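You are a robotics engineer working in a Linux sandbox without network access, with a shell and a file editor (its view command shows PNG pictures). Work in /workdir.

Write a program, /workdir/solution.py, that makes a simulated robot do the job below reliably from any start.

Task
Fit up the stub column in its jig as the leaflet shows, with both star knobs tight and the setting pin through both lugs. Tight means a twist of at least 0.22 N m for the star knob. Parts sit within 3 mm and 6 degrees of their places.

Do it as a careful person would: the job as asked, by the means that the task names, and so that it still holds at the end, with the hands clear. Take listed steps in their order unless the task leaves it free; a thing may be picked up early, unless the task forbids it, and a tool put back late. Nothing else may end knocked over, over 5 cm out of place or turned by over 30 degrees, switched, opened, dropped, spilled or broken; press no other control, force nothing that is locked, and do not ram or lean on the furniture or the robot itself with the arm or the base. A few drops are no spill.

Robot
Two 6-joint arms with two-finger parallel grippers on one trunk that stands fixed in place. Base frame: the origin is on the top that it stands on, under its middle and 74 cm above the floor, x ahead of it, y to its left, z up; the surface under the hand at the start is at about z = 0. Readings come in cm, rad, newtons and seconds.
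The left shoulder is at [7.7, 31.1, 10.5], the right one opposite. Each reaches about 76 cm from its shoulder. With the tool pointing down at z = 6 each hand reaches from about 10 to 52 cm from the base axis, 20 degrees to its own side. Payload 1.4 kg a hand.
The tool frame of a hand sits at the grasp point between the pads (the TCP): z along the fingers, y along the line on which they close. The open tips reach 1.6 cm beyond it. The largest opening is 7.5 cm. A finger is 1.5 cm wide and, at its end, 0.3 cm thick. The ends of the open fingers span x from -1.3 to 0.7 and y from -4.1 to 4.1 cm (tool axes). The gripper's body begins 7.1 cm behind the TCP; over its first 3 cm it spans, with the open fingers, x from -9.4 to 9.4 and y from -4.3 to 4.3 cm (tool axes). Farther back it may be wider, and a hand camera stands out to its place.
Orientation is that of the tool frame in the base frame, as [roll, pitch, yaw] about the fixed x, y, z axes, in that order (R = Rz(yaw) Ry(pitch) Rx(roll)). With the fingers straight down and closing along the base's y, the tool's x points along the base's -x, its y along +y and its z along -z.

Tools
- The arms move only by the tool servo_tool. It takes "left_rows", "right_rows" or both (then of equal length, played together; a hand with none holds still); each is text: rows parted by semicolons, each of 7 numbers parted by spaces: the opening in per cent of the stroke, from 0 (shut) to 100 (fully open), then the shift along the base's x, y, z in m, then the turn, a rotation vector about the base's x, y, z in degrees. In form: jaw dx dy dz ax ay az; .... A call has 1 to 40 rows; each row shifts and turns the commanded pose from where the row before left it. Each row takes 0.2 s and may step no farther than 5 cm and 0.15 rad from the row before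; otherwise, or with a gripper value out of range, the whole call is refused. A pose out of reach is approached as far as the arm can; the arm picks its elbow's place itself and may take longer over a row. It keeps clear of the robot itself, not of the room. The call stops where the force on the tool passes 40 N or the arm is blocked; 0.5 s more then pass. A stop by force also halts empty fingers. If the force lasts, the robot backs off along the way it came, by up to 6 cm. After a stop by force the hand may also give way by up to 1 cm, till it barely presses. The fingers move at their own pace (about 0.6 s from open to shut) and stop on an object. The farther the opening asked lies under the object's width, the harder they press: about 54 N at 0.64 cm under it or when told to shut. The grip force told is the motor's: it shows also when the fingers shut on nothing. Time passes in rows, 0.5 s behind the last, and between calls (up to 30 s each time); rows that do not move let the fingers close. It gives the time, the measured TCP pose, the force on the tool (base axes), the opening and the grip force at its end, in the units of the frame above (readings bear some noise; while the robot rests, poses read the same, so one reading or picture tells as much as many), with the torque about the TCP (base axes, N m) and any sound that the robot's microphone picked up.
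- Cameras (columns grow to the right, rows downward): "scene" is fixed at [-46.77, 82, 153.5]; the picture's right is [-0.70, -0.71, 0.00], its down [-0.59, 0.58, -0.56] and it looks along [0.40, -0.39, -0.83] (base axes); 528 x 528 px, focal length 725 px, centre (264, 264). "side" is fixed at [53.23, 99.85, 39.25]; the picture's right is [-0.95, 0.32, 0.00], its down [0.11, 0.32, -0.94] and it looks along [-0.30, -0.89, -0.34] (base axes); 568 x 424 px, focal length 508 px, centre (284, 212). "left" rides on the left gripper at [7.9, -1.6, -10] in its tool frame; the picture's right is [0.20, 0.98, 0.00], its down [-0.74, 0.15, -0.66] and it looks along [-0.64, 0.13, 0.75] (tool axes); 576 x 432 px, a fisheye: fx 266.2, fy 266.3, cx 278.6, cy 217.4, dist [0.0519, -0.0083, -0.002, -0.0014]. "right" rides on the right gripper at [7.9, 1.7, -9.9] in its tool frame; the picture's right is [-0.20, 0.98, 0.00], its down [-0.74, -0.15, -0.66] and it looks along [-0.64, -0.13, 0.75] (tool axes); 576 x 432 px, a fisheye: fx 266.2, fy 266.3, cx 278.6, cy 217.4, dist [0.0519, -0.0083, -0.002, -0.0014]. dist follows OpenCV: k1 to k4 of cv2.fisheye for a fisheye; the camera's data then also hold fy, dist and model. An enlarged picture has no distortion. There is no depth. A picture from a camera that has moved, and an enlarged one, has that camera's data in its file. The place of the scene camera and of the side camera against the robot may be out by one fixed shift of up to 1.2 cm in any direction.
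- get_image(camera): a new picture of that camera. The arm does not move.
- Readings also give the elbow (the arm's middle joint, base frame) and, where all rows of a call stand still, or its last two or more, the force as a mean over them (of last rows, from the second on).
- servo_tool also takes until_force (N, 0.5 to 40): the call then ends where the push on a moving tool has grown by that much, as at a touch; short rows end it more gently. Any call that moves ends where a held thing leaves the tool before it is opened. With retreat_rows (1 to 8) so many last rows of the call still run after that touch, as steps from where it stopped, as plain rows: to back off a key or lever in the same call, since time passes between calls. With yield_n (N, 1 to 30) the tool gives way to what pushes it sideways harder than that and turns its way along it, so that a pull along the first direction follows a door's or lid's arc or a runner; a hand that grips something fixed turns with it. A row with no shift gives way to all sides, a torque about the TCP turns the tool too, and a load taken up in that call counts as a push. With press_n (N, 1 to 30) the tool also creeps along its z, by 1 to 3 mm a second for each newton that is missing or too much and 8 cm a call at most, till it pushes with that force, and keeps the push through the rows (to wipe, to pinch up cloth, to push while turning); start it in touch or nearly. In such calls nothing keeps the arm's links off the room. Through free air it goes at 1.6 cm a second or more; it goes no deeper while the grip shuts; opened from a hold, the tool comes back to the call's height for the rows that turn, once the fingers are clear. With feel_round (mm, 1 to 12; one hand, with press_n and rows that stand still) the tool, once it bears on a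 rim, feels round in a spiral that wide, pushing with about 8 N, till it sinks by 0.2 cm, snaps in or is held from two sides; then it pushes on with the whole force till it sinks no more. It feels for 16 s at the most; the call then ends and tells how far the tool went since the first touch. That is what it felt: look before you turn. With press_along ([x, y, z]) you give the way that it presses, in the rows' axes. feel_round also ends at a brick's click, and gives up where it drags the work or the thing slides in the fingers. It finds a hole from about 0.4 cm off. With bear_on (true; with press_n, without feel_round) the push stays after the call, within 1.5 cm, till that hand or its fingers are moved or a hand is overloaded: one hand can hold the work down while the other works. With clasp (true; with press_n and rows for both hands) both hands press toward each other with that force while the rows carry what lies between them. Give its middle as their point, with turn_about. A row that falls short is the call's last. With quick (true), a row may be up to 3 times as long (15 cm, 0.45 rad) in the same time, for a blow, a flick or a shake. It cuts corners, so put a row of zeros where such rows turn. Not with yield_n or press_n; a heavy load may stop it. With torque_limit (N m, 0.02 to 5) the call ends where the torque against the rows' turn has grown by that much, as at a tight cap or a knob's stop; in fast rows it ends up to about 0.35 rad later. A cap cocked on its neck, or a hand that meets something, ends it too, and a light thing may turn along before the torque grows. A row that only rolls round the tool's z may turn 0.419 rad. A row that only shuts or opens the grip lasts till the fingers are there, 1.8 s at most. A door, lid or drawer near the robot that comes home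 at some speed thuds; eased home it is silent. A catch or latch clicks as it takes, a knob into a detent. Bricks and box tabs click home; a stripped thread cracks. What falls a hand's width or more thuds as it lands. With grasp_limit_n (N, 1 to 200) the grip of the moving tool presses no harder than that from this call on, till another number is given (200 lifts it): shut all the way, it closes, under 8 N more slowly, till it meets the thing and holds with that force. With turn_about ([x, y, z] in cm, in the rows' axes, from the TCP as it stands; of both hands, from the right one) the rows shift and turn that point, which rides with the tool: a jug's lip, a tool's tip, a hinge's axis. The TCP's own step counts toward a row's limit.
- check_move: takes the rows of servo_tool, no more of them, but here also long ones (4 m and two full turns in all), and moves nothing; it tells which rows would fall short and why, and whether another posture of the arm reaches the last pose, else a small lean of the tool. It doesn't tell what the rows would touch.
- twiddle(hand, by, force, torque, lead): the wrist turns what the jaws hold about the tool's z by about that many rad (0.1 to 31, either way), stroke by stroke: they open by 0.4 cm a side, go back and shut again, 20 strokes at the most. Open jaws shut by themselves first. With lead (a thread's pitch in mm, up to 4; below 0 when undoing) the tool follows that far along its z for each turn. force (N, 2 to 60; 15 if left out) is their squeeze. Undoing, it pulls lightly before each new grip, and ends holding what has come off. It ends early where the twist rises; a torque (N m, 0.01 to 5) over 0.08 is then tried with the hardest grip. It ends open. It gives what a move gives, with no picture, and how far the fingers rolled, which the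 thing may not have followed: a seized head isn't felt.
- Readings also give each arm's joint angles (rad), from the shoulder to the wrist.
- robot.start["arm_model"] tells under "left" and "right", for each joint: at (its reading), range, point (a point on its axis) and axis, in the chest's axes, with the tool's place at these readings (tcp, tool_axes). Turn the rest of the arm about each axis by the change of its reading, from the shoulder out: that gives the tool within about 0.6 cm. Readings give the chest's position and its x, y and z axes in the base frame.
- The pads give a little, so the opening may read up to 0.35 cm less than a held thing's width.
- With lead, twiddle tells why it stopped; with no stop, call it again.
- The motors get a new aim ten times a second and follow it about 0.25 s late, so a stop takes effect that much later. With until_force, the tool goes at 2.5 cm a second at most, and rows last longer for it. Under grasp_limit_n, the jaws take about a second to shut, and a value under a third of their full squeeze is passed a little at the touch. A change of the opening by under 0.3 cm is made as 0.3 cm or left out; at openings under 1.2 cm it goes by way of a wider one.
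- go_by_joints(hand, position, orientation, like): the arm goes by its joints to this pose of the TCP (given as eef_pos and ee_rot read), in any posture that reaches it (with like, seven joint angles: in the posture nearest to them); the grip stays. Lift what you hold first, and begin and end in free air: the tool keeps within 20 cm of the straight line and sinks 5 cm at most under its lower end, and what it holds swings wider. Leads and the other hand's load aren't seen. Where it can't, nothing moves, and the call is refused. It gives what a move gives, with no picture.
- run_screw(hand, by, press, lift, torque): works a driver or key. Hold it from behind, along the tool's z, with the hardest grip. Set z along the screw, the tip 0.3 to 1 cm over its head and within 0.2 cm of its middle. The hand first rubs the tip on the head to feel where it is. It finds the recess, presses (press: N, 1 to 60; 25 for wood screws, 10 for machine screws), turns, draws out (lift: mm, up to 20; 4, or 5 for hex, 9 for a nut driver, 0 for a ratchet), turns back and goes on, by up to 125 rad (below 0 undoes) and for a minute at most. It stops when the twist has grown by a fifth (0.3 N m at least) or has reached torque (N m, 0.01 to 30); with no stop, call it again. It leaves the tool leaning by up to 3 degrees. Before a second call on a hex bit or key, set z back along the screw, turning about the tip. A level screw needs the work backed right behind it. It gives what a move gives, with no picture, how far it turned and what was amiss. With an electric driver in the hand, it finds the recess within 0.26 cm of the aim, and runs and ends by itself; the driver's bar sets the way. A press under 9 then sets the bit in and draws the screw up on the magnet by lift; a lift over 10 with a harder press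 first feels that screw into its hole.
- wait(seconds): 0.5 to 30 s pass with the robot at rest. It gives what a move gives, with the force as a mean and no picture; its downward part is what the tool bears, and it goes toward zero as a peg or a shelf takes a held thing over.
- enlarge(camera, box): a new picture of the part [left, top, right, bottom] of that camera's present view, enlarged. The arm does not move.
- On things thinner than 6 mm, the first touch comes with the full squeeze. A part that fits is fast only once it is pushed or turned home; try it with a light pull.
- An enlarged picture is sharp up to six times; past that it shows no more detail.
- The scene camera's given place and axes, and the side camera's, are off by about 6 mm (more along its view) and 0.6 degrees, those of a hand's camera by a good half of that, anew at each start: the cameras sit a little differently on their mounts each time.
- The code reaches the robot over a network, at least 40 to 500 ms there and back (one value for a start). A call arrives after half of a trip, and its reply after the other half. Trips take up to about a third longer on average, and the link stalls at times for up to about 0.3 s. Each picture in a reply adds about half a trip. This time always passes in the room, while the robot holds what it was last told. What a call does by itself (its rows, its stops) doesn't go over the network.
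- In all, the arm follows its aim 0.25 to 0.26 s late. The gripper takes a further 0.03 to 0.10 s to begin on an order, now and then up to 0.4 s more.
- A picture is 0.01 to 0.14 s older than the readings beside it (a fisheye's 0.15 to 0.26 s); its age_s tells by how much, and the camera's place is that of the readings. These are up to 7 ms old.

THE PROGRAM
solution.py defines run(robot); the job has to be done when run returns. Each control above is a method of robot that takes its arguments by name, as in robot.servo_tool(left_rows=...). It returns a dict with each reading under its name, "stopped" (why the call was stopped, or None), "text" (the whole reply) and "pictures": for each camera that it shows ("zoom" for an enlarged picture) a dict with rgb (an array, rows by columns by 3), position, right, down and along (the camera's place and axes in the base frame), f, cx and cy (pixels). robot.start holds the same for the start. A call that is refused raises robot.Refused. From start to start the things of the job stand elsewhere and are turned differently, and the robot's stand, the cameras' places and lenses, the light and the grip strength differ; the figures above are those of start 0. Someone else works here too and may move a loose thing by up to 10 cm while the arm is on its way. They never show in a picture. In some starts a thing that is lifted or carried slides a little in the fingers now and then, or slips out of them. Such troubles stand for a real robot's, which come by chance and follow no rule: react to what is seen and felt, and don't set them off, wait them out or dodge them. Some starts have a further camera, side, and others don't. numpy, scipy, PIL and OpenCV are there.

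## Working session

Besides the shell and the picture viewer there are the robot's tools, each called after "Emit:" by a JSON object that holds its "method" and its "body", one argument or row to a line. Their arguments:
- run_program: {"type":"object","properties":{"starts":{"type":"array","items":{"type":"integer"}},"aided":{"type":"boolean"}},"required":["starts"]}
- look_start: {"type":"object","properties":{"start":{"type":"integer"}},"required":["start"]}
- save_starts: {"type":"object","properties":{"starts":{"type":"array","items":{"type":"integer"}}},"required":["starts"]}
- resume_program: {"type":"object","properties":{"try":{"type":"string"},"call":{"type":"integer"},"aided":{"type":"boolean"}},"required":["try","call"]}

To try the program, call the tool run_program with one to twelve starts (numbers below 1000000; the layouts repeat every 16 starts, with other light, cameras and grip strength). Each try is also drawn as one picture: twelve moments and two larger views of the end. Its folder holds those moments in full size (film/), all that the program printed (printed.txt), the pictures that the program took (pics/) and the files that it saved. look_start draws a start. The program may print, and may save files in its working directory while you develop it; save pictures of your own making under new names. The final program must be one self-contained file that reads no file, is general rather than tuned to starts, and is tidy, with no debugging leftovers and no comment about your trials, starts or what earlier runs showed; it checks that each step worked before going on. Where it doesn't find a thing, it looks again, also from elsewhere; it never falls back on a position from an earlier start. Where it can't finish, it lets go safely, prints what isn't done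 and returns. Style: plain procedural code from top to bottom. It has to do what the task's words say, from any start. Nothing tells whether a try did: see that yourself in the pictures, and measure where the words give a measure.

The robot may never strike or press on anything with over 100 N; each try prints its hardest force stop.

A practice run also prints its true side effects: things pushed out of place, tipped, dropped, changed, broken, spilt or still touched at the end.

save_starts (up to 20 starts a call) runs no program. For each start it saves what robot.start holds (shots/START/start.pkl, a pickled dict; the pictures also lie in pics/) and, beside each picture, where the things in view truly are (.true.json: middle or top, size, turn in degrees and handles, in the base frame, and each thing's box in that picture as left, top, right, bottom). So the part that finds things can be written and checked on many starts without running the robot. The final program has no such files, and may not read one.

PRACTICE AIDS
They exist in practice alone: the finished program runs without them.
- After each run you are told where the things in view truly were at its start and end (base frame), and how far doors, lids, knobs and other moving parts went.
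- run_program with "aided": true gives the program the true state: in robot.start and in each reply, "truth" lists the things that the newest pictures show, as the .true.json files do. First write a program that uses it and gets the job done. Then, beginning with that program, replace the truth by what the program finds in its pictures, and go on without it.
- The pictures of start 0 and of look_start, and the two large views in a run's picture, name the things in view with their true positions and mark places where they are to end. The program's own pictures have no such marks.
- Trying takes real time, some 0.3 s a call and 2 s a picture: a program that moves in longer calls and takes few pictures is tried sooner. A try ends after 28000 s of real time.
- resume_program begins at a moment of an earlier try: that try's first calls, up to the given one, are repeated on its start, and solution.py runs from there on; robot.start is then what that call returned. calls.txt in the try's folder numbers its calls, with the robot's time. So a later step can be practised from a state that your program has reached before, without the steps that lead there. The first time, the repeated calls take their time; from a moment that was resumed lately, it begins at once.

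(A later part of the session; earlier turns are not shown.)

```bash
cd /workdir && sed -n 521,1050p final.py
```

```text
def sole_mesh():
    holes = [oblong(0, 0, 5.1, 5.1)] + [circle(a * 4.8, b * 4.8, 0.705, 16) for a in BOTH for b in BOTH]
    holes += [oblong(a * 4.5, 0, 2, 0.66) for a in BOTH] + [oblong(0, a * 4.5, 0.66, 2) for a in BOTH]
    return prism(oblong(0, 0, 13, 13, 0.2), 0, 0.6, holes)


def head_mesh():
    holes = [oblong(a * 2.35, 0, 0.4, 2.1) for a in BOTH] + [oblong(0, a * 1.6, 2.4, 0.66) for a in BOTH]
    return prism(oblong(0, 0, 9.4, 5.6, 0.2), 0, 0.6, holes)


def post_mesh():
    tube = prism(oblong(0, 0, 5, 5, 0.2), 0, 10, [oblong(0, 0, 4.4, 4.4, 0.1)])
    return joined([tube] + [prism(oblong(a * 2.35, 0, 0.3, 2), 10, 10.6) for a in BOTH])


def knob_mesh():
    angle = np.arange(36) * np.pi / 18
    radius = 1.8 + 0.2 * np.cos(6 * angle)
    star = np.c_[radius * np.cos(angle), radius * np.sin(angle)]
    return joined([prism(star, 0.87, 2.4, [circle(0, 0, 0.55)]), lathe(0, 0, [(1.15, 0), (1.15, 0.87)], 24)])


def tabbed(profile, tab, holes=()):
    """An upright plate whose profile begins and ends on its foot, with a tab below."""
    half = [(tab / 2 - 0.05, -0.56), (tab / 2, -0.42), (tab / 2, 0)]
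    under = [(-x, z) for x, z in half[::-1]] + half
    return moved(prism(under + profile, -0.29, 0.29, holes), UPRIGHT)


MESH = {
    'jig': jig_mesh(), 'holder': holder_mesh(), 'rest': rest_mesh(),
    'leaflet': moved(prism(oblong(0, 0, 0.3, 42), 0, 30), inverse(BOARD)),
    'sole': sole_mesh(), 'head': head_mesh(), 'post': post_mesh(), 'knob': knob_mesh(),
    'strap': prism(oblong(0, 0, 7, 2.4, 0.2), 0, 1, [circle(0, 0, 0.58)]),
    'gusset': tabbed([(1.8, 0), (1.8, 1.15), (-0.3, 6), (-1.9, 6), (-1.9, 0.6), (-1.3, 0)], 1.9),
    'lug': tabbed([(2.2, 0), (2.2, 4.1), (1.9, 4.4), (-1.9, 4.4), (-2.2, 4.1), (-2.2, 0)], 2.3, [circle(0, 2.6, 0.7)]),
    'pin': moved(lathe(0, 0, [(0.35, -4.5), (0.627, -3.6), (0.627, 3.6), (0.35, 4.5)], 24), turn('y', 90))}


def middle_of(kind):
    corners = MESH[kind]['edges'][:, 0]
    return (corners.min(0) + corners.max(0)) / 2


def skin(kind, M):
    """Points all along the edges of a thing at a pose."""
    return apply(M, np.linspace(*MESH[kind]['edges'].transpose(1, 0, 2), 8).reshape(-1, 3))


def block(x, y, length, width, low, high, frame=np.eye(4)):
    return frame @ shift(x, y, (low + high) / 2), np.array([length, width, high - low]) / 2


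BLOCKS = {
    'jig': [block(0, 0, 19, 30, 0, 2)] + [b for a in BOTH for b in (
        block(a * 4.8, -a * 4.8, 1.2, 1.2, 2, 3.7), block(a * 4.5, a * 9, 1, 1, 2, 4.6), block(a * 4.5, a * 12.1, 3.6, 1.8, 2, 3.2))],
    'holder': [block(0, 0, 15.5, 20, 0, 2)] + [b for a in BOTH for b in (
        block(4.25 + a * 2.3, -5.5, 0.8, 4, 2, 2.8), block(4.25 + a * 2.3, -5.5, 0.8, 2.7, 2.8, 3.2))],
    'rest': [block(0, 0, 15, 23.5, 0, 0.8)] + [block(a * 3.05, 0, 1, 22.5, 0.8, 2) for a in BOTH],
    'leaflet': [block(5, 0, 11, 43, 0, 31, inverse(BOARD)), block(10, 0, 20, 43, 0, 1)],
    'sole': [block(0, 0, 13, 13, 0, 0.6)], 'head': [block(0, 0, 9.4, 5.6, 0, 0.6)],
    'post': [block(0, 0, 5, 5, 0, 10), block(0, 0, 5, 2, 10, 10.6)],
    'knob': [block(0, 0, 3.8, 3.8, 0, 2.4)], 'strap': [block(0, 0, 7, 2.4, 0, 1)],
    'gusset': [block(-0.05, 0, 3.7, 0.6, -0.6, 2.5), block(-0.35, 0, 3.1, 0.6, 2.5, 4.2), block(-0.7, 0, 2.4, 0.6, 4.2, 6)],
    'lug': [block(0, 0, 4.4, 0.6, -0.6, 4.4)], 'pin': [block(0, 0, 9, 1.2, -0.6, 0.6)]}

# A finger's sections in the tool frame: z, front, back, and its inner and outer side beyond the opening.
FINGER = [(-6.3, 0.55, -7.9, 0.4, 2.7), (-3.3, 0.42, -5.18, 0.216, 1.646), (-1.09, 0.37, -3.2, 0.085, 0.76),
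          (0.2, 0.36, -2.03, 0.005, 0.538), (1.6, 0.37, -0.756, 0.0, 0.285)]
PALM = prism(oblong(-4.3, 0, 10.6, 9.8), -16, -6.3)


def fingers_mesh(opening, spare=0.0):
    fingers = []
    for side in BOTH:
        rings = []
        for z, front, back, inner, outer in FINGER:
            ring = [(back - spare, inner - spare), (front + spare, inner - spare),
                    (front + spare, outer + spare), (back - spare, inner + 0.25 + spare)]
            rings.append([(x, side * (opening / 2 + y), z + spare) for x, y in ring[::side]])
        fingers.append(loft(rings))
    return joined(fingers)


# ---------------------------------------------------------------- keeping clear
# The cell is a dict: the robot, its newest readings, the things (a scene) and each hand's calibration and load.

STROKE = 7.5
STAND = [block(0, 0, 11, 11, 0, 9), block(-3, 0, 9, 9, 9, 30), block(-8, 0, 14, 16, 30, 80)] + [
    b for side in BOTH for b in (block(6, 30 * side, 8, 8, 0, 13), block(6, 30 * side, 7.5, 20.5, 0, 1))]
SHUNNED = [block(0, 0, 12.5, 7, 0, 6.2)] + [
    b for side in BOTH for b in (block(6, 30 * side, 10.2, 10.2, 0, 12.2), block(6, 30 * side, 8.4, 23.4, 0, 7.1))]
ARM_BALLS = {1: [(0, 0, 0, 5.5), (0, 0, 5, 5), (0, 0, 10, 4.3), (0, 0, 16, 4.3), (0, 0, 21, 4.3)],
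             2: [(0, 0, 0, 5.2), (5, 0, 5, 4.6), (11, 0, 6, 4), (17, 0, 6, 4), (24.5, 0, 6, 4.6)],
             3: [(0, 0, -7.4, 4.6), (4, 0, -7.4, 3.6), (-4, 0, -7.4, 3.6)]}


class Trouble(Exception):
    """A step did not work."""


def other(hand):
    return 'right' if hand == 'left' else 'left'


def kind_of(name):
    return name.split()[0]


def hand_balls(hand, opening):
    """Balls, as x, y, z and radius in the tool frame, that wrap the gripper and its camera."""
    z = np.r_[np.arange(1.6, -2, -0.45), -2.6, -3.4, -4.4, -5.4]
    front, back, inner, outer = (np.interp(z, *np.array(FINGER).T[[0, k]]) for k in range(1, 5))
    front = np.maximum(front, 0.5)
    balls = [np.c_[x, side * (opening / 2 + y), z, 0 * z] for side in BOTH
             for x, y in ((front, inner), (front, outer), (back, inner), (back, inner + 0.3), ((front + back) / 2, outer * 0.8))]
    balls.append([(x, y, -7.4, 1.1) for x in np.linspace(-8.5, 0, 6) for y in np.linspace(-4, 4, 6)])
    balls.append([(0, side * (opening / 2 + 1.7), -6.8, 1.1) for side in BOTH])
    balls.append([(-4.4, 0, z, 3.6) for z in (-11, -14, -17)])
    balls.append([(x, -SIDE[hand] * (0.2 * x), z, r) for x, z, r in ((1, -11, 1.8), (3.5, -11, 1.5), (5.8, -11, 1.6), (8.3, -10.5, 2.1))])
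    return np.vstack(balls)


def thing_balls(kind, M):
    points = []
    for frame, half in BLOCKS[kind]:
        grid = np.meshgrid(*(np.linspace(-h, h, int(np.ceil(h / 0.8)) + 1) for h in half))
        grid = np.stack(grid, -1).reshape(-1, 3)
        points.append(apply(M @ frame, grid[(np.abs(grid) > half - 1e-6).sum(1) > 1]))
    points = np.vstack(points)
    return np.c_[points, np.zeros(len(points))]


def carried(frames, balls):
    balls = np.asarray(balls, float)
    centres = balls[:, :3] @ frames[:, :3, :3].transpose(0, 2, 1) + frames[:, None, :3, 3]
    return np.concatenate([centres, np.tile(balls[:, 3:], (len(frames), 1, 1))], 2)


def joints_read(cell, hand):
    a, side = cell['now'][hand + '_joint angles'], SIDE[hand]
    return np.array([-a[0] * side, a[1], a[3], a[4], (a[5] - np.pi / 2) * side, a[6] * side])


def joints_now(cell, hand):
    return joints_read(cell, hand) + cell[hand]['offsets']


def tool_now(cell, hand):
    """Where the tool truly is: the readings, with the joints' offsets and what the last look added."""
    arm, q, drift = cell[hand], joints_read(cell, hand), cell[hand]['drift']
    tool = tool_read(cell['now'], hand) @ inverse(links(DRAWN[hand], q)[-1]) @ links(arm, q + arm['offsets'])[-1]
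    return pose(tool[:3, 3] + drift[:3, 3], drift[:3, :3] @ tool[:3, :3])


def hand_blocks(hand, opening, tool):
    """Blocks that wrap a gripper and its camera."""
    blocks = [block(-4.3, 0, 10.6, 10.4, -9, -6.3, tool), block(-4.4, 0, 7.2, 7.2, -20, -9, tool), block(5, -SIDE[hand], 11, 5, -13, -8.4, tool)]
    for low, high in itertools.pairwise((-6.3, -4.6, -3.1, -1.8, -0.7, 0.2, 1, 1.8)):
        back, outer = (np.interp(0.7 * low + 0.3 * high, *np.array(FINGER).T[[0, k]]) for k in (2, 4))
        blocks += [block((0.45 + back) / 2, side * (opening + outer) / 2, 0.45 - back, outer, low, high, tool) for side in BOTH]
    return blocks


def arm_blocks(cell, hand, q):
    frames = links(cell[hand], q)
    return [block(0, 0, 10, 10, -5, 31, frames[1]), block(11, 0, 36, 10, -4, 11, frames[2]),
            block(0, 0, 15, 10, -12, 4, frames[3])] + hand_blocks(hand, cell['now'][hand + '_grip_width'], frames[6])


def obstacles(cell, hand=None, without=()):
    """The blocks round an arm; if its hand is named, those of the other arm and its load are among them."""
    things = cell['things']
    blocks = STAND + cell['unseen'] + (arm_blocks(cell, other(hand), joints_now(cell, other(hand))) if hand else [])
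    for name in things:
        if name not in (*without, *SIDE) and things[name]['parent'] not in ([hand] if hand else SIDE):
            M = placed(things, name)
            blocks = blocks + [(M @ frame, half) for frame, half in BLOCKS[kind_of(name)]]
    return blocks


def gaps_to(frame, half, points):
    """How far points are outside a block, given by its frame and its half sizes."""
    outside = np.abs((points - frame[:3, 3]) @ frame[:3, :3]) - half
    return np.linalg.norm(np.maximum(outside, 0), axis=-1) + np.minimum(outside.max(-1), 0)


def gaps_round(frames, balls, blocks):
    """The gaps, for each posture, from the arm's outer links and these balls on its tool to the bench and to each near block."""
    everything = np.concatenate([carried(frames[k], ARM_BALLS[k]) for k in (2, 3)] + [carried(frames[-1], balls)], 1)
    centres, radii = everything[..., :3], everything[..., 3]
    near = [(frame, half) for frame, half in blocks if half.max() > 7 or gaps_to(frame, half, frames[-1][:, :3, 3]).min() < 25]
    return [(gaps - radii).min(1) for gaps in [centres[..., 2]] + [gaps_to(frame, half, centres) for frame, half in near]]


def clearance(cell, hand, q, balls, blocks):
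    """The least gap, for each row of joint angles, from the arm to the bench and the blocks,
    and to the limits that the robot keeps, by its readings, round its own body."""
    true, read = links(cell[hand], np.atleast_2d(q)), links(DRAWN[hand], np.atleast_2d(q) - cell[hand]['offsets'])
    limbs = np.concatenate([carried(read[k], ARM_BALLS[k]) for k in (1, 2)], 1)
    own = carried(read[-1], balls[(balls[:, 3] > 0) & (balls[:, 3] < 3)])[:, :, None] - limbs[:, None] * (1, 1, 1, -1)
    own = (np.linalg.norm(own[..., :3], axis=3) - own[..., 3]).min((1, 2), initial=9) + 1.2
    return np.min(gaps_round(true, balls, blocks) + [gaps + cell[hand]['daring'] for gaps in [own] + gaps_round(read, balls, SHUNNED)[1:]], 0)


def leeway(arm, q):
    """How far the nearest joint, or its reading, is from its limit."""
    if q is None:
        return -1.0
    both = np.array([q, q - arm['offsets']])
    return np.minimum(both - LOWEST, HIGHEST - both).min() + arm['daring'] / 25


def load_balls(cell, hand):
    balls = [hand_balls(hand, cell['now'][hand + '_grip_width'])]
    for name, thing in cell['things'].items():
        if thing['parent'] == hand:
            balls.append(thing_balls(kind_of(name), thing['at']))
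    return np.vstack(balls)


def between(a, b, step=0.04):
    return np.linspace(a, b, int(np.abs(b - a).max() / step) + 2)


def route(cell, hand, goal):
    """Joint angles to pass through, so that the arm and its load stay clear on the way to the goal.
    Random paths grow from both ends till two can be joined; the berth is lessened where none can."""
    start, balls, blocks = joints_now(cell, hand), load_balls(cell, hand), obstacles(cell, hand)
    ends, rng = np.array([start, goal]), np.random.default_rng(len(cell['failures']))
    places, gaps = links(cell[hand], ends)[-1][:, :3, 3], clearance(cell, hand, ends, balls, blocks)

    def free(a, b):
        for step in (0.2, 0.03):
            q = between(a, b, step)
            away = np.linalg.norm(links(cell[hand], q)[-1][:, None, :3, 3] - places, axis=2)
            if (clearance(cell, hand, q, balls, blocks) < np.minimum(berth, (gaps - 0.15 + 0.06 * berth * away).min(1))).any():
                return False
        return True

    def length(path):
        return np.linalg.norm(np.diff(path, axis=0), axis=1).sum()

    for berth in (2.5, 1.6, 1.0):
        if free(start, goal):
            return [start, goal]
        trees, found = ([[start]], [[goal]]), []
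        for count in range(500):
            side = count % 2
            path = trees[side][int(len(trees[side]) * rng.random() ** 2)]
            step = rng.normal(size=6) * (0.3, 0.25, 0.3, 0.3, 0.3, 0.4) + rng.random() * np.array([0, -0.6, 0, 0.1, 0, 0])
            q = np.clip(path[-1] + rng.uniform(0.1, 0.7 + count / 500) * step, LOWEST + 0.15, HIGHEST - 0.15)
            if q[2] > 0.4 and free(path[-1], q):
                trees[side].append(path + [q])
                joins = sorted((path + [q] + rest[::-1] for rest in trees[1 - side]), key=length)
                found += [join[::1 - 2 * side] for join in joins[:3] if free(q, join[len(path) + 1])]
            if len(found) > 5 or found and count > 150:
                break
        if found:
            path = min(found, key=length)
            for k in range(len(path) - 2, 0, -1):
                if free(path[k - 1], path[k + 1]):
                    del path[k]
            return path
    raise Trouble(f'the {hand} arm has no clear way')


# ---------------------------------------------------------------- moving

def step_between(a, b):
    """The shift, and the turn about the TCP, from one pose to another, in the base's axes."""
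    return np.r_[b[:3, 3] - a[:3, 3], Rotation.from_matrix(b[:3, :3] @ a[:3, :3].T).as_rotvec()]


def servo(cell, hand, steps, **options):
    jaw = 100 * cell[hand]['jaw'] / STROKE
    rows = [' '.join(f'{v:.5f}' for v in (jaw, *step[:3] / 100, *np.degrees(step[3:]))) for step in np.array(steps, float)]
    for first in range(0, len(rows), 40):
        try:
            cell['now'] = cell['robot'].servo_tool(**{hand + '_rows': ';'.join(rows[first:first + 40])}, **options)
        except cell['robot'].Refused as refusal:
            return str(refusal)
        if cell['now']['stopped']:
            break
    cell['things'][hand]['at'] = tool_now(cell, hand)
    return cell['now']['stopped']


def eased(count):
    """From 0 to 1 in so many gentle steps, and one more to come to rest."""
    t = np.r_[np.linspace(0, 1, count + 1), 1]
    return t * t * (3 - 2 * t)


def travel(cell, hand, goal):
    """Goes through free air to these joint angles, more slowly with a load."""
    if leeway(cell[hand], goal) < -0.01:
        raise Trouble(f'the {hand} arm falls short')
    cell[hand]['drift'] = np.eye(4)
    path = np.array(route(cell, hand, goal)) - cell[hand]['offsets']
    rows = 45 if any(thing['parent'] == hand for thing in cell['things'].values()) else 30
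    # The arm sags more as it stretches, so each leg is short and begins from a new reading.
    legs = [np.linspace(a, b, int(np.abs(b - a)[1:3].max() / 0.5) + 2)[1:] for a, b in zip(path, path[1:])]
    for stop in np.vstack(legs):
        start = joints_read(cell, hand)
        tools = links(DRAWN[hand], np.linspace(start, stop, 21))[-1]
        pace = np.abs([step_between(a, b) for a, b in zip(tools, tools[1:])])
        count = int(rows * max(np.linalg.norm(pace[:, :3], axis=1).max() / 3.5, np.linalg.norm(pace[:, 3:], axis=1).max() / 0.13)) + 3
        tools = links(DRAWN[hand], start + eased(count)[:, None] * (stop - start))[-1]
        if servo(cell, hand, [step_between(a, b) for a, b in zip(tools, tools[1:])]):
            raise Trouble(f'the {hand} arm was stopped on its way')
    reach = np.linalg.norm(tool_now(cell, hand)[:2, 3] - DRAWN[hand]['foot'][:2])
    cell[hand]['drift'] = shift(z=-0.015 * max(reach - 30, 0))


def come_to_rest(cell, hand):
    for _ in range(8):
        before = cell['now'][hand + '_eef_pos']
        cell['now'] = cell['robot'].wait(seconds=0.5)
        if np.linalg.norm(np.subtract(cell['now'][hand + '_eef_pos'], before)) < 0.04:
            break
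    cell['things'][hand]['at'] = tool_now(cell, hand)


def step_to(cell, hand, tool):
    """The step of the readings that takes the true tool to this pose."""
    step = step_between(tool_now(cell, hand), tool)
    read, true = jacobian(DRAWN[hand], joints_read(cell, hand)), jacobian(cell[hand], joints_now(cell, hand))
    weights = np.array([1, 1, 1, 20, 20, 20])
    A = true * weights[:, None]
    return step + (read - true) @ np.linalg.solve(A.T @ A + 0.5 * np.eye(6), A.T @ (step * weights))


def glide(cell, hand, tool, speed=1.0, **options):
    """Goes straight to a pose close by, by so many cm a row."""
    step = step_to(cell, hand, tool)
    count = int(1.5 * max(np.linalg.norm(step[:3]) / speed, np.linalg.norm(step[3:]) / 0.06)) + 1
    return servo(cell, hand, np.diff(eased(count))[:, None] * step, **options)


def sweep(cell, hand, tools, **options):
    """Moves the tool as from each of these poses to the next."""
    drift = cell[hand]['drift']
    q = [joints_for(cell[hand], pose(M[:3, 3] - drift[:3, 3], drift[:3, :3].T @ M[:3, :3])) for M in tools]
    if any(angles is None for angles in q):
        raise Trouble(f'the {hand} arm falls short')
    tools = links(DRAWN[hand], np.array(q) - cell[hand]['offsets'])[-1]
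    return servo(cell, hand, [step_between(a, b) for a, b in zip(tools, tools[1:])] + [np.zeros(6)], **options)


def rise(cell, hand, height, rows=3):
    return servo(cell, hand, np.outer(np.diff(eased(rows)), (0, 0, height, 0, 0, 0)))


def miss(cell, hand, tool, point=(0, 0, 0)):
    """How far, in cm and degrees, a point of the tool is from where this pose would put it."""
    step = step_between(tool_now(cell, hand) @ shift(*point), tool @ shift(*point))
    return np.linalg.norm(step[:3]), np.degrees(np.linalg.norm(step[3:]))


def held_up(cell, hand, start, sent, most):
    """Tells whether the tool has fallen so far short of the steps sent since a reading, and if so eases off."""
    lost = (sent - step_between(start, tool_read(cell['now'], hand)))[:3] @ unit(sent[:3] + 1e-9)
    if lost > most:
        servo(cell, hand, np.outer([-0.4, -0.3, 0], sent * min(lost / np.linalg.norm(sent[:3]), 1)))
    return lost > most


def settle(cell, hand, tool, within=0.1, point=(0, 0, 0), tries=6):
    """Goes to a pose close by and nudges the tool until it rests there in spite of the joints' friction."""
    far, turned = miss(cell, hand, tool)
    start, sent = tool_read(cell['now'], hand), step_to(cell, hand, tool)
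    if far > 0.8 or turned > 4:
        if glide(cell, hand, tool, 0.8):
            raise Trouble(f'something is in the way of the {hand} hand')
        if held_up(cell, hand, start, sent, 1 + 0.1 * far):
            return
    start, sent = tool_read(cell['now'], hand), np.zeros(6)
    for _ in range(tries):
        far, turned = miss(cell, hand, tool, point)
        step = step_to(cell, hand, tool)
        if far < within and turned < 0.2 + 6 * within or far > 5 or turned > 14:
            return
        sent += 0.9 * step
        if servo(cell, hand, np.outer([0.5, 0.4, 0, 0], step)) or held_up(cell, hand, start, sent, 0.75):
            return


def open_to(cell, hand, opening, **options):
    cell[hand]['jaw'] = float(np.clip(opening, 0, STROKE))
    servo(cell, hand, np.zeros((3, 6)), **options)
    return cell['now'][hand + '_grip_width']


# ---------------------------------------------------------------- looking

def new_cell(robot):
    cell = {'robot': robot, 'now': robot.start, 'things': {}, 'views': [], 'done': {}, 'failures': [],
            'unseen': [block(55, 0, 90, 200, 0, 11), block(70, 0, 40, 200, 0, 30)]}
    for hand in SIDE:
        lens = robot.start['pictures'][hand]
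        cell[hand] = {'foot': DRAWN[hand]['foot'], 'pads': DRAWN[hand]['pads'] + (-0.2, 0, 0.22), 'offsets': np.zeros(6),
                      'first joints': joints_read(cell, hand), 'drift': np.eye(4), 'jaw': STROKE, 'daring': 0, 'lens': lens,
                      'mount': inverse(tool_read(robot.start, hand)) @ camera_pose(lens),
                      'mount doubt': doubt(0.4, 0.4, 0.6, 0.3, 0.3, 0.3)}
        cell['things'][hand] = node(None, tool_now(cell, hand))
    return cell


def wide_picture(cell, hand):
    come_to_rest(cell, hand)
    return cell['robot'].get_image(camera=hand)['pictures'][hand]


def close_picture(cell, hand, points):
    """An enlarged picture round points that are given in the camera's frame."""
    lens = cell[hand]['lens']
    size = np.array(lens['rgb'].shape[1::-1])
    pixels = project(lens, points)
    low = np.clip(pixels.min(0) - 8, (60, 0), size - (120, 60))
    high = np.clip(pixels.max(0) + 8, low + 50, size - (60, 0))
    return cell['robot'].enlarge(camera=hand, box=[int(v) for v in (*low, *high)])['pictures']['zoom']


def share(n):
    """The part of a node's edges that the last fit found."""
    return n['matched'] / max(n['expected'], 10)


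def calibrate_mount(cell, hand):
    """Finds the camera's true place on the gripper from the fingers' outline."""
    arm, opening = cell[hand], cell['now'][hand + '_grip_width']
    tips = [(0, side * (opening / 2 + 1.2), z) for side in BOTH for z in (2, -2)]
    picture = close_picture(cell, hand, apply(inverse(arm['mount']), tips))
    scene = {'camera': node(None, arm['mount'], root=arm['mount doubt']), 'fingers': node(None, np.eye(4), fingers_mesh(opening))}
    search(scene, 'camera', picture, 'camera')
    fit(scene, [(picture, 'camera')], (8, 5, 3, 2))
    if share(scene['fingers']) > 0.3:
        arm['mount'] = placed(scene, 'camera')
        arm['mount doubt'] = np.linalg.cholesky(scene['camera']['covariance'] + doubt(0.02, 0.02, 0.04, 0.02, 0.02, 0.02) ** 2)


def viewpoint(cell, hand, target, distance, roll=None, sides=None):
    """The cost and the joint angles of a pose from which the hand's camera sees a point from about that far,
    from above or from one of these sides."""
    rng, now = np.random.default_rng(int(cell['now']['time'])), joints_now(cell, hand)
    choices = []
    for _ in range(1200):
        slant = abs(rng.normal(0, 30)) if sides is None else rng.uniform(0, 70)
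        far, aside = distance * rng.uniform(0.8, 1.25), rng.uniform((-32, -18), (-6, 18))
        eye = pose(target) @ turn('zxz', (rng.uniform(0, 360), 180 - slant, rng.uniform(0, 360))) @ shift(z=-far)
        q = joints_for(cell[hand], eye @ turn('xy', aside) @ inverse(cell[hand]['mount']))
        if leeway(cell[hand], q) > 0.12 and q[2] > 0.5:
            cost = slant / 25 if sides is None else 4 * np.arccos((-sides @ eye[:3, 2]).max())
            cost += max(aside[0] + 18, 0) / 12 + 4 * abs(np.log(far / distance)) + (0.25 * np.abs(q - now).sum() if roll is None else abs(q[5] - roll))
            choices.append((cost, q))
    balls, blocks = load_balls(cell, hand), obstacles(cell)
    for cost, q in sorted(choices, key=lambda choice: choice[0]):
        if clearance(cell, hand, q, balls, blocks)[0] > 3:
            return cost, q
    return np.inf, None


def view(cell, target, distance, hands=SIDE, roll=None, sides=None):
    """Has the handier arm look at a point and keeps the picture; tells which hand that is, if any could."""
    _, q, hand = min(((*viewpoint(cell, hand, target, distance, roll, sides), hand) for hand in hands), key=lambda choice: choice[0])
    if q is None:
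        return None
    try:
        park(cell, other(hand))
        travel(cell, hand, q)
        if cell[hand]['jaw'] < STROKE and not any(thing['parent'] == hand for thing in cell['things'].values()):
            open_to(cell, hand, STROKE)
    except Trouble:
        return None
    cell['views'].append({'hand': hand, 'picture': wide_picture(cell, hand), 'joints': joints_read(cell, hand),
                          'opening': cell['now'][hand + '_grip_width']})
    return hand


def tool_of(cell, seen):
    return links(cell[seen['hand']], seen['joints'] + cell[seen['hand']]['offsets'])[-1]


def park(cell, hand):
    if np.abs(joints_now(cell, hand) - PARKED[hand]).max() > 0.2:
        travel(cell, hand, PARKED[hand])


# ---------------------------------------------------------------- finding things on the bench

CELL = 0.4
GROUND = np.stack(np.meshgrid(np.arange(-4, 100, CELL), np.arange(-75, 95, CELL)), -1)

# What rides on the two trays, in their frames.
LOADS = {'rest': {'sole': shift(0, -5.25, 2), 'head': shift(0, 7.75, 2)},
         'holder': {**{f'gusset {k + 1}': flat(-4.25, 7.5 - 5 * k, 2, 180) for k in range(4)},
                    **{f'lug {k + 1}': shift(4.25, 7.5 - 5 * k, 2) for k in range(2)}, 'pin': shift(4.25, -5.5, 3.43)}}

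# How a thing shows from above: its colour, at which heights, where, and the turn after which it looks the same.
SIGNS = {'jig': ('grey', [2], [oblong(0, 0, 19, 30)], 180),
         'leaflet': ('grey', [0.3], [oblong(1.2, 0, 2, 42)], 150),
         'rest': ('grey', [2.6], [oblong(0, -5.25, 13, 13), oblong(0, 7.75, 9.4, 5.6)], 360),
         'holder': ('brass', [3.45], [oblong(4.25, -5.5, 8.4, 1.2)], 360),
         'post': ('red', [1.5, 5, 8.5], [oblong(0, 0, 5, 5)], 90),
         'strap': ('black', [0.8], [oblong(0, 0, 7, 2.4)], 180),
         'knob': ('red', [2], [circle(0, 0, 1.8)], 7.5)}


def colour_maps(cell, seen):
    """Sorts a picture's pixels by how they differ from the bench's wood; 'clear' leaves out the gripper."""
    if 'colours' not in seen:
        picture, mount = seen['picture'], cell[seen['hand']]['mount']
        height, width = picture['rgb'].shape[:2]
        clear = in_picture(picture, np.stack(np.meshgrid(np.arange(width), np.arange(height)), -1)).astype(np.uint8)
        for triangle in joined([fingers_mesh(seen['opening'], 0.15), PALM])['triangles']:
            rim = np.linspace(triangle, np.roll(triangle, -1, 0), 6).transpose(1, 0, 2).reshape(-1, 3)
            cv2.fillPoly(clear, [project(picture, apply(inverse(mount), rim)).astype(np.int32)], 0)
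        r, g, b = np.log(cv2.GaussianBlur(picture['rgb'].astype(np.float32), (0, 0), 0.8) + 6).transpose(2, 0, 1)
        values = np.stack([r - g, g - b, g], -1)
        likely = (clear > 0) & (values[..., 1] > 0.2) & (values[..., 0] < 0.6) & (values[..., 2] > 4.1)
        red, yellow, light = (values - np.median(values[likely if likely.any() else clear > 0], 0)).transpose(2, 0, 1)
        grey = np.clip((-yellow - red - 0.2) / 0.2, 0, 1)
        maps = {'clear': clear, 'grey': grey, 'black': grey * np.clip((-light - 0.2) / 0.3, 0, 1),
                'wood': (np.abs(red) < 0.15) & (np.abs(yellow) < 0.15), 'red': np.clip((red - 0.25) / 0.2, 0, 1),
                'brass': np.clip((yellow - 0.3) / 0.3, 0, 1) * (red < 0.5), 'steel': yellow + red < -0.08}
        seen['colours'] = {colour: shown.astype(np.float16) for colour, shown in maps.items()}
    return seen['colours']
```

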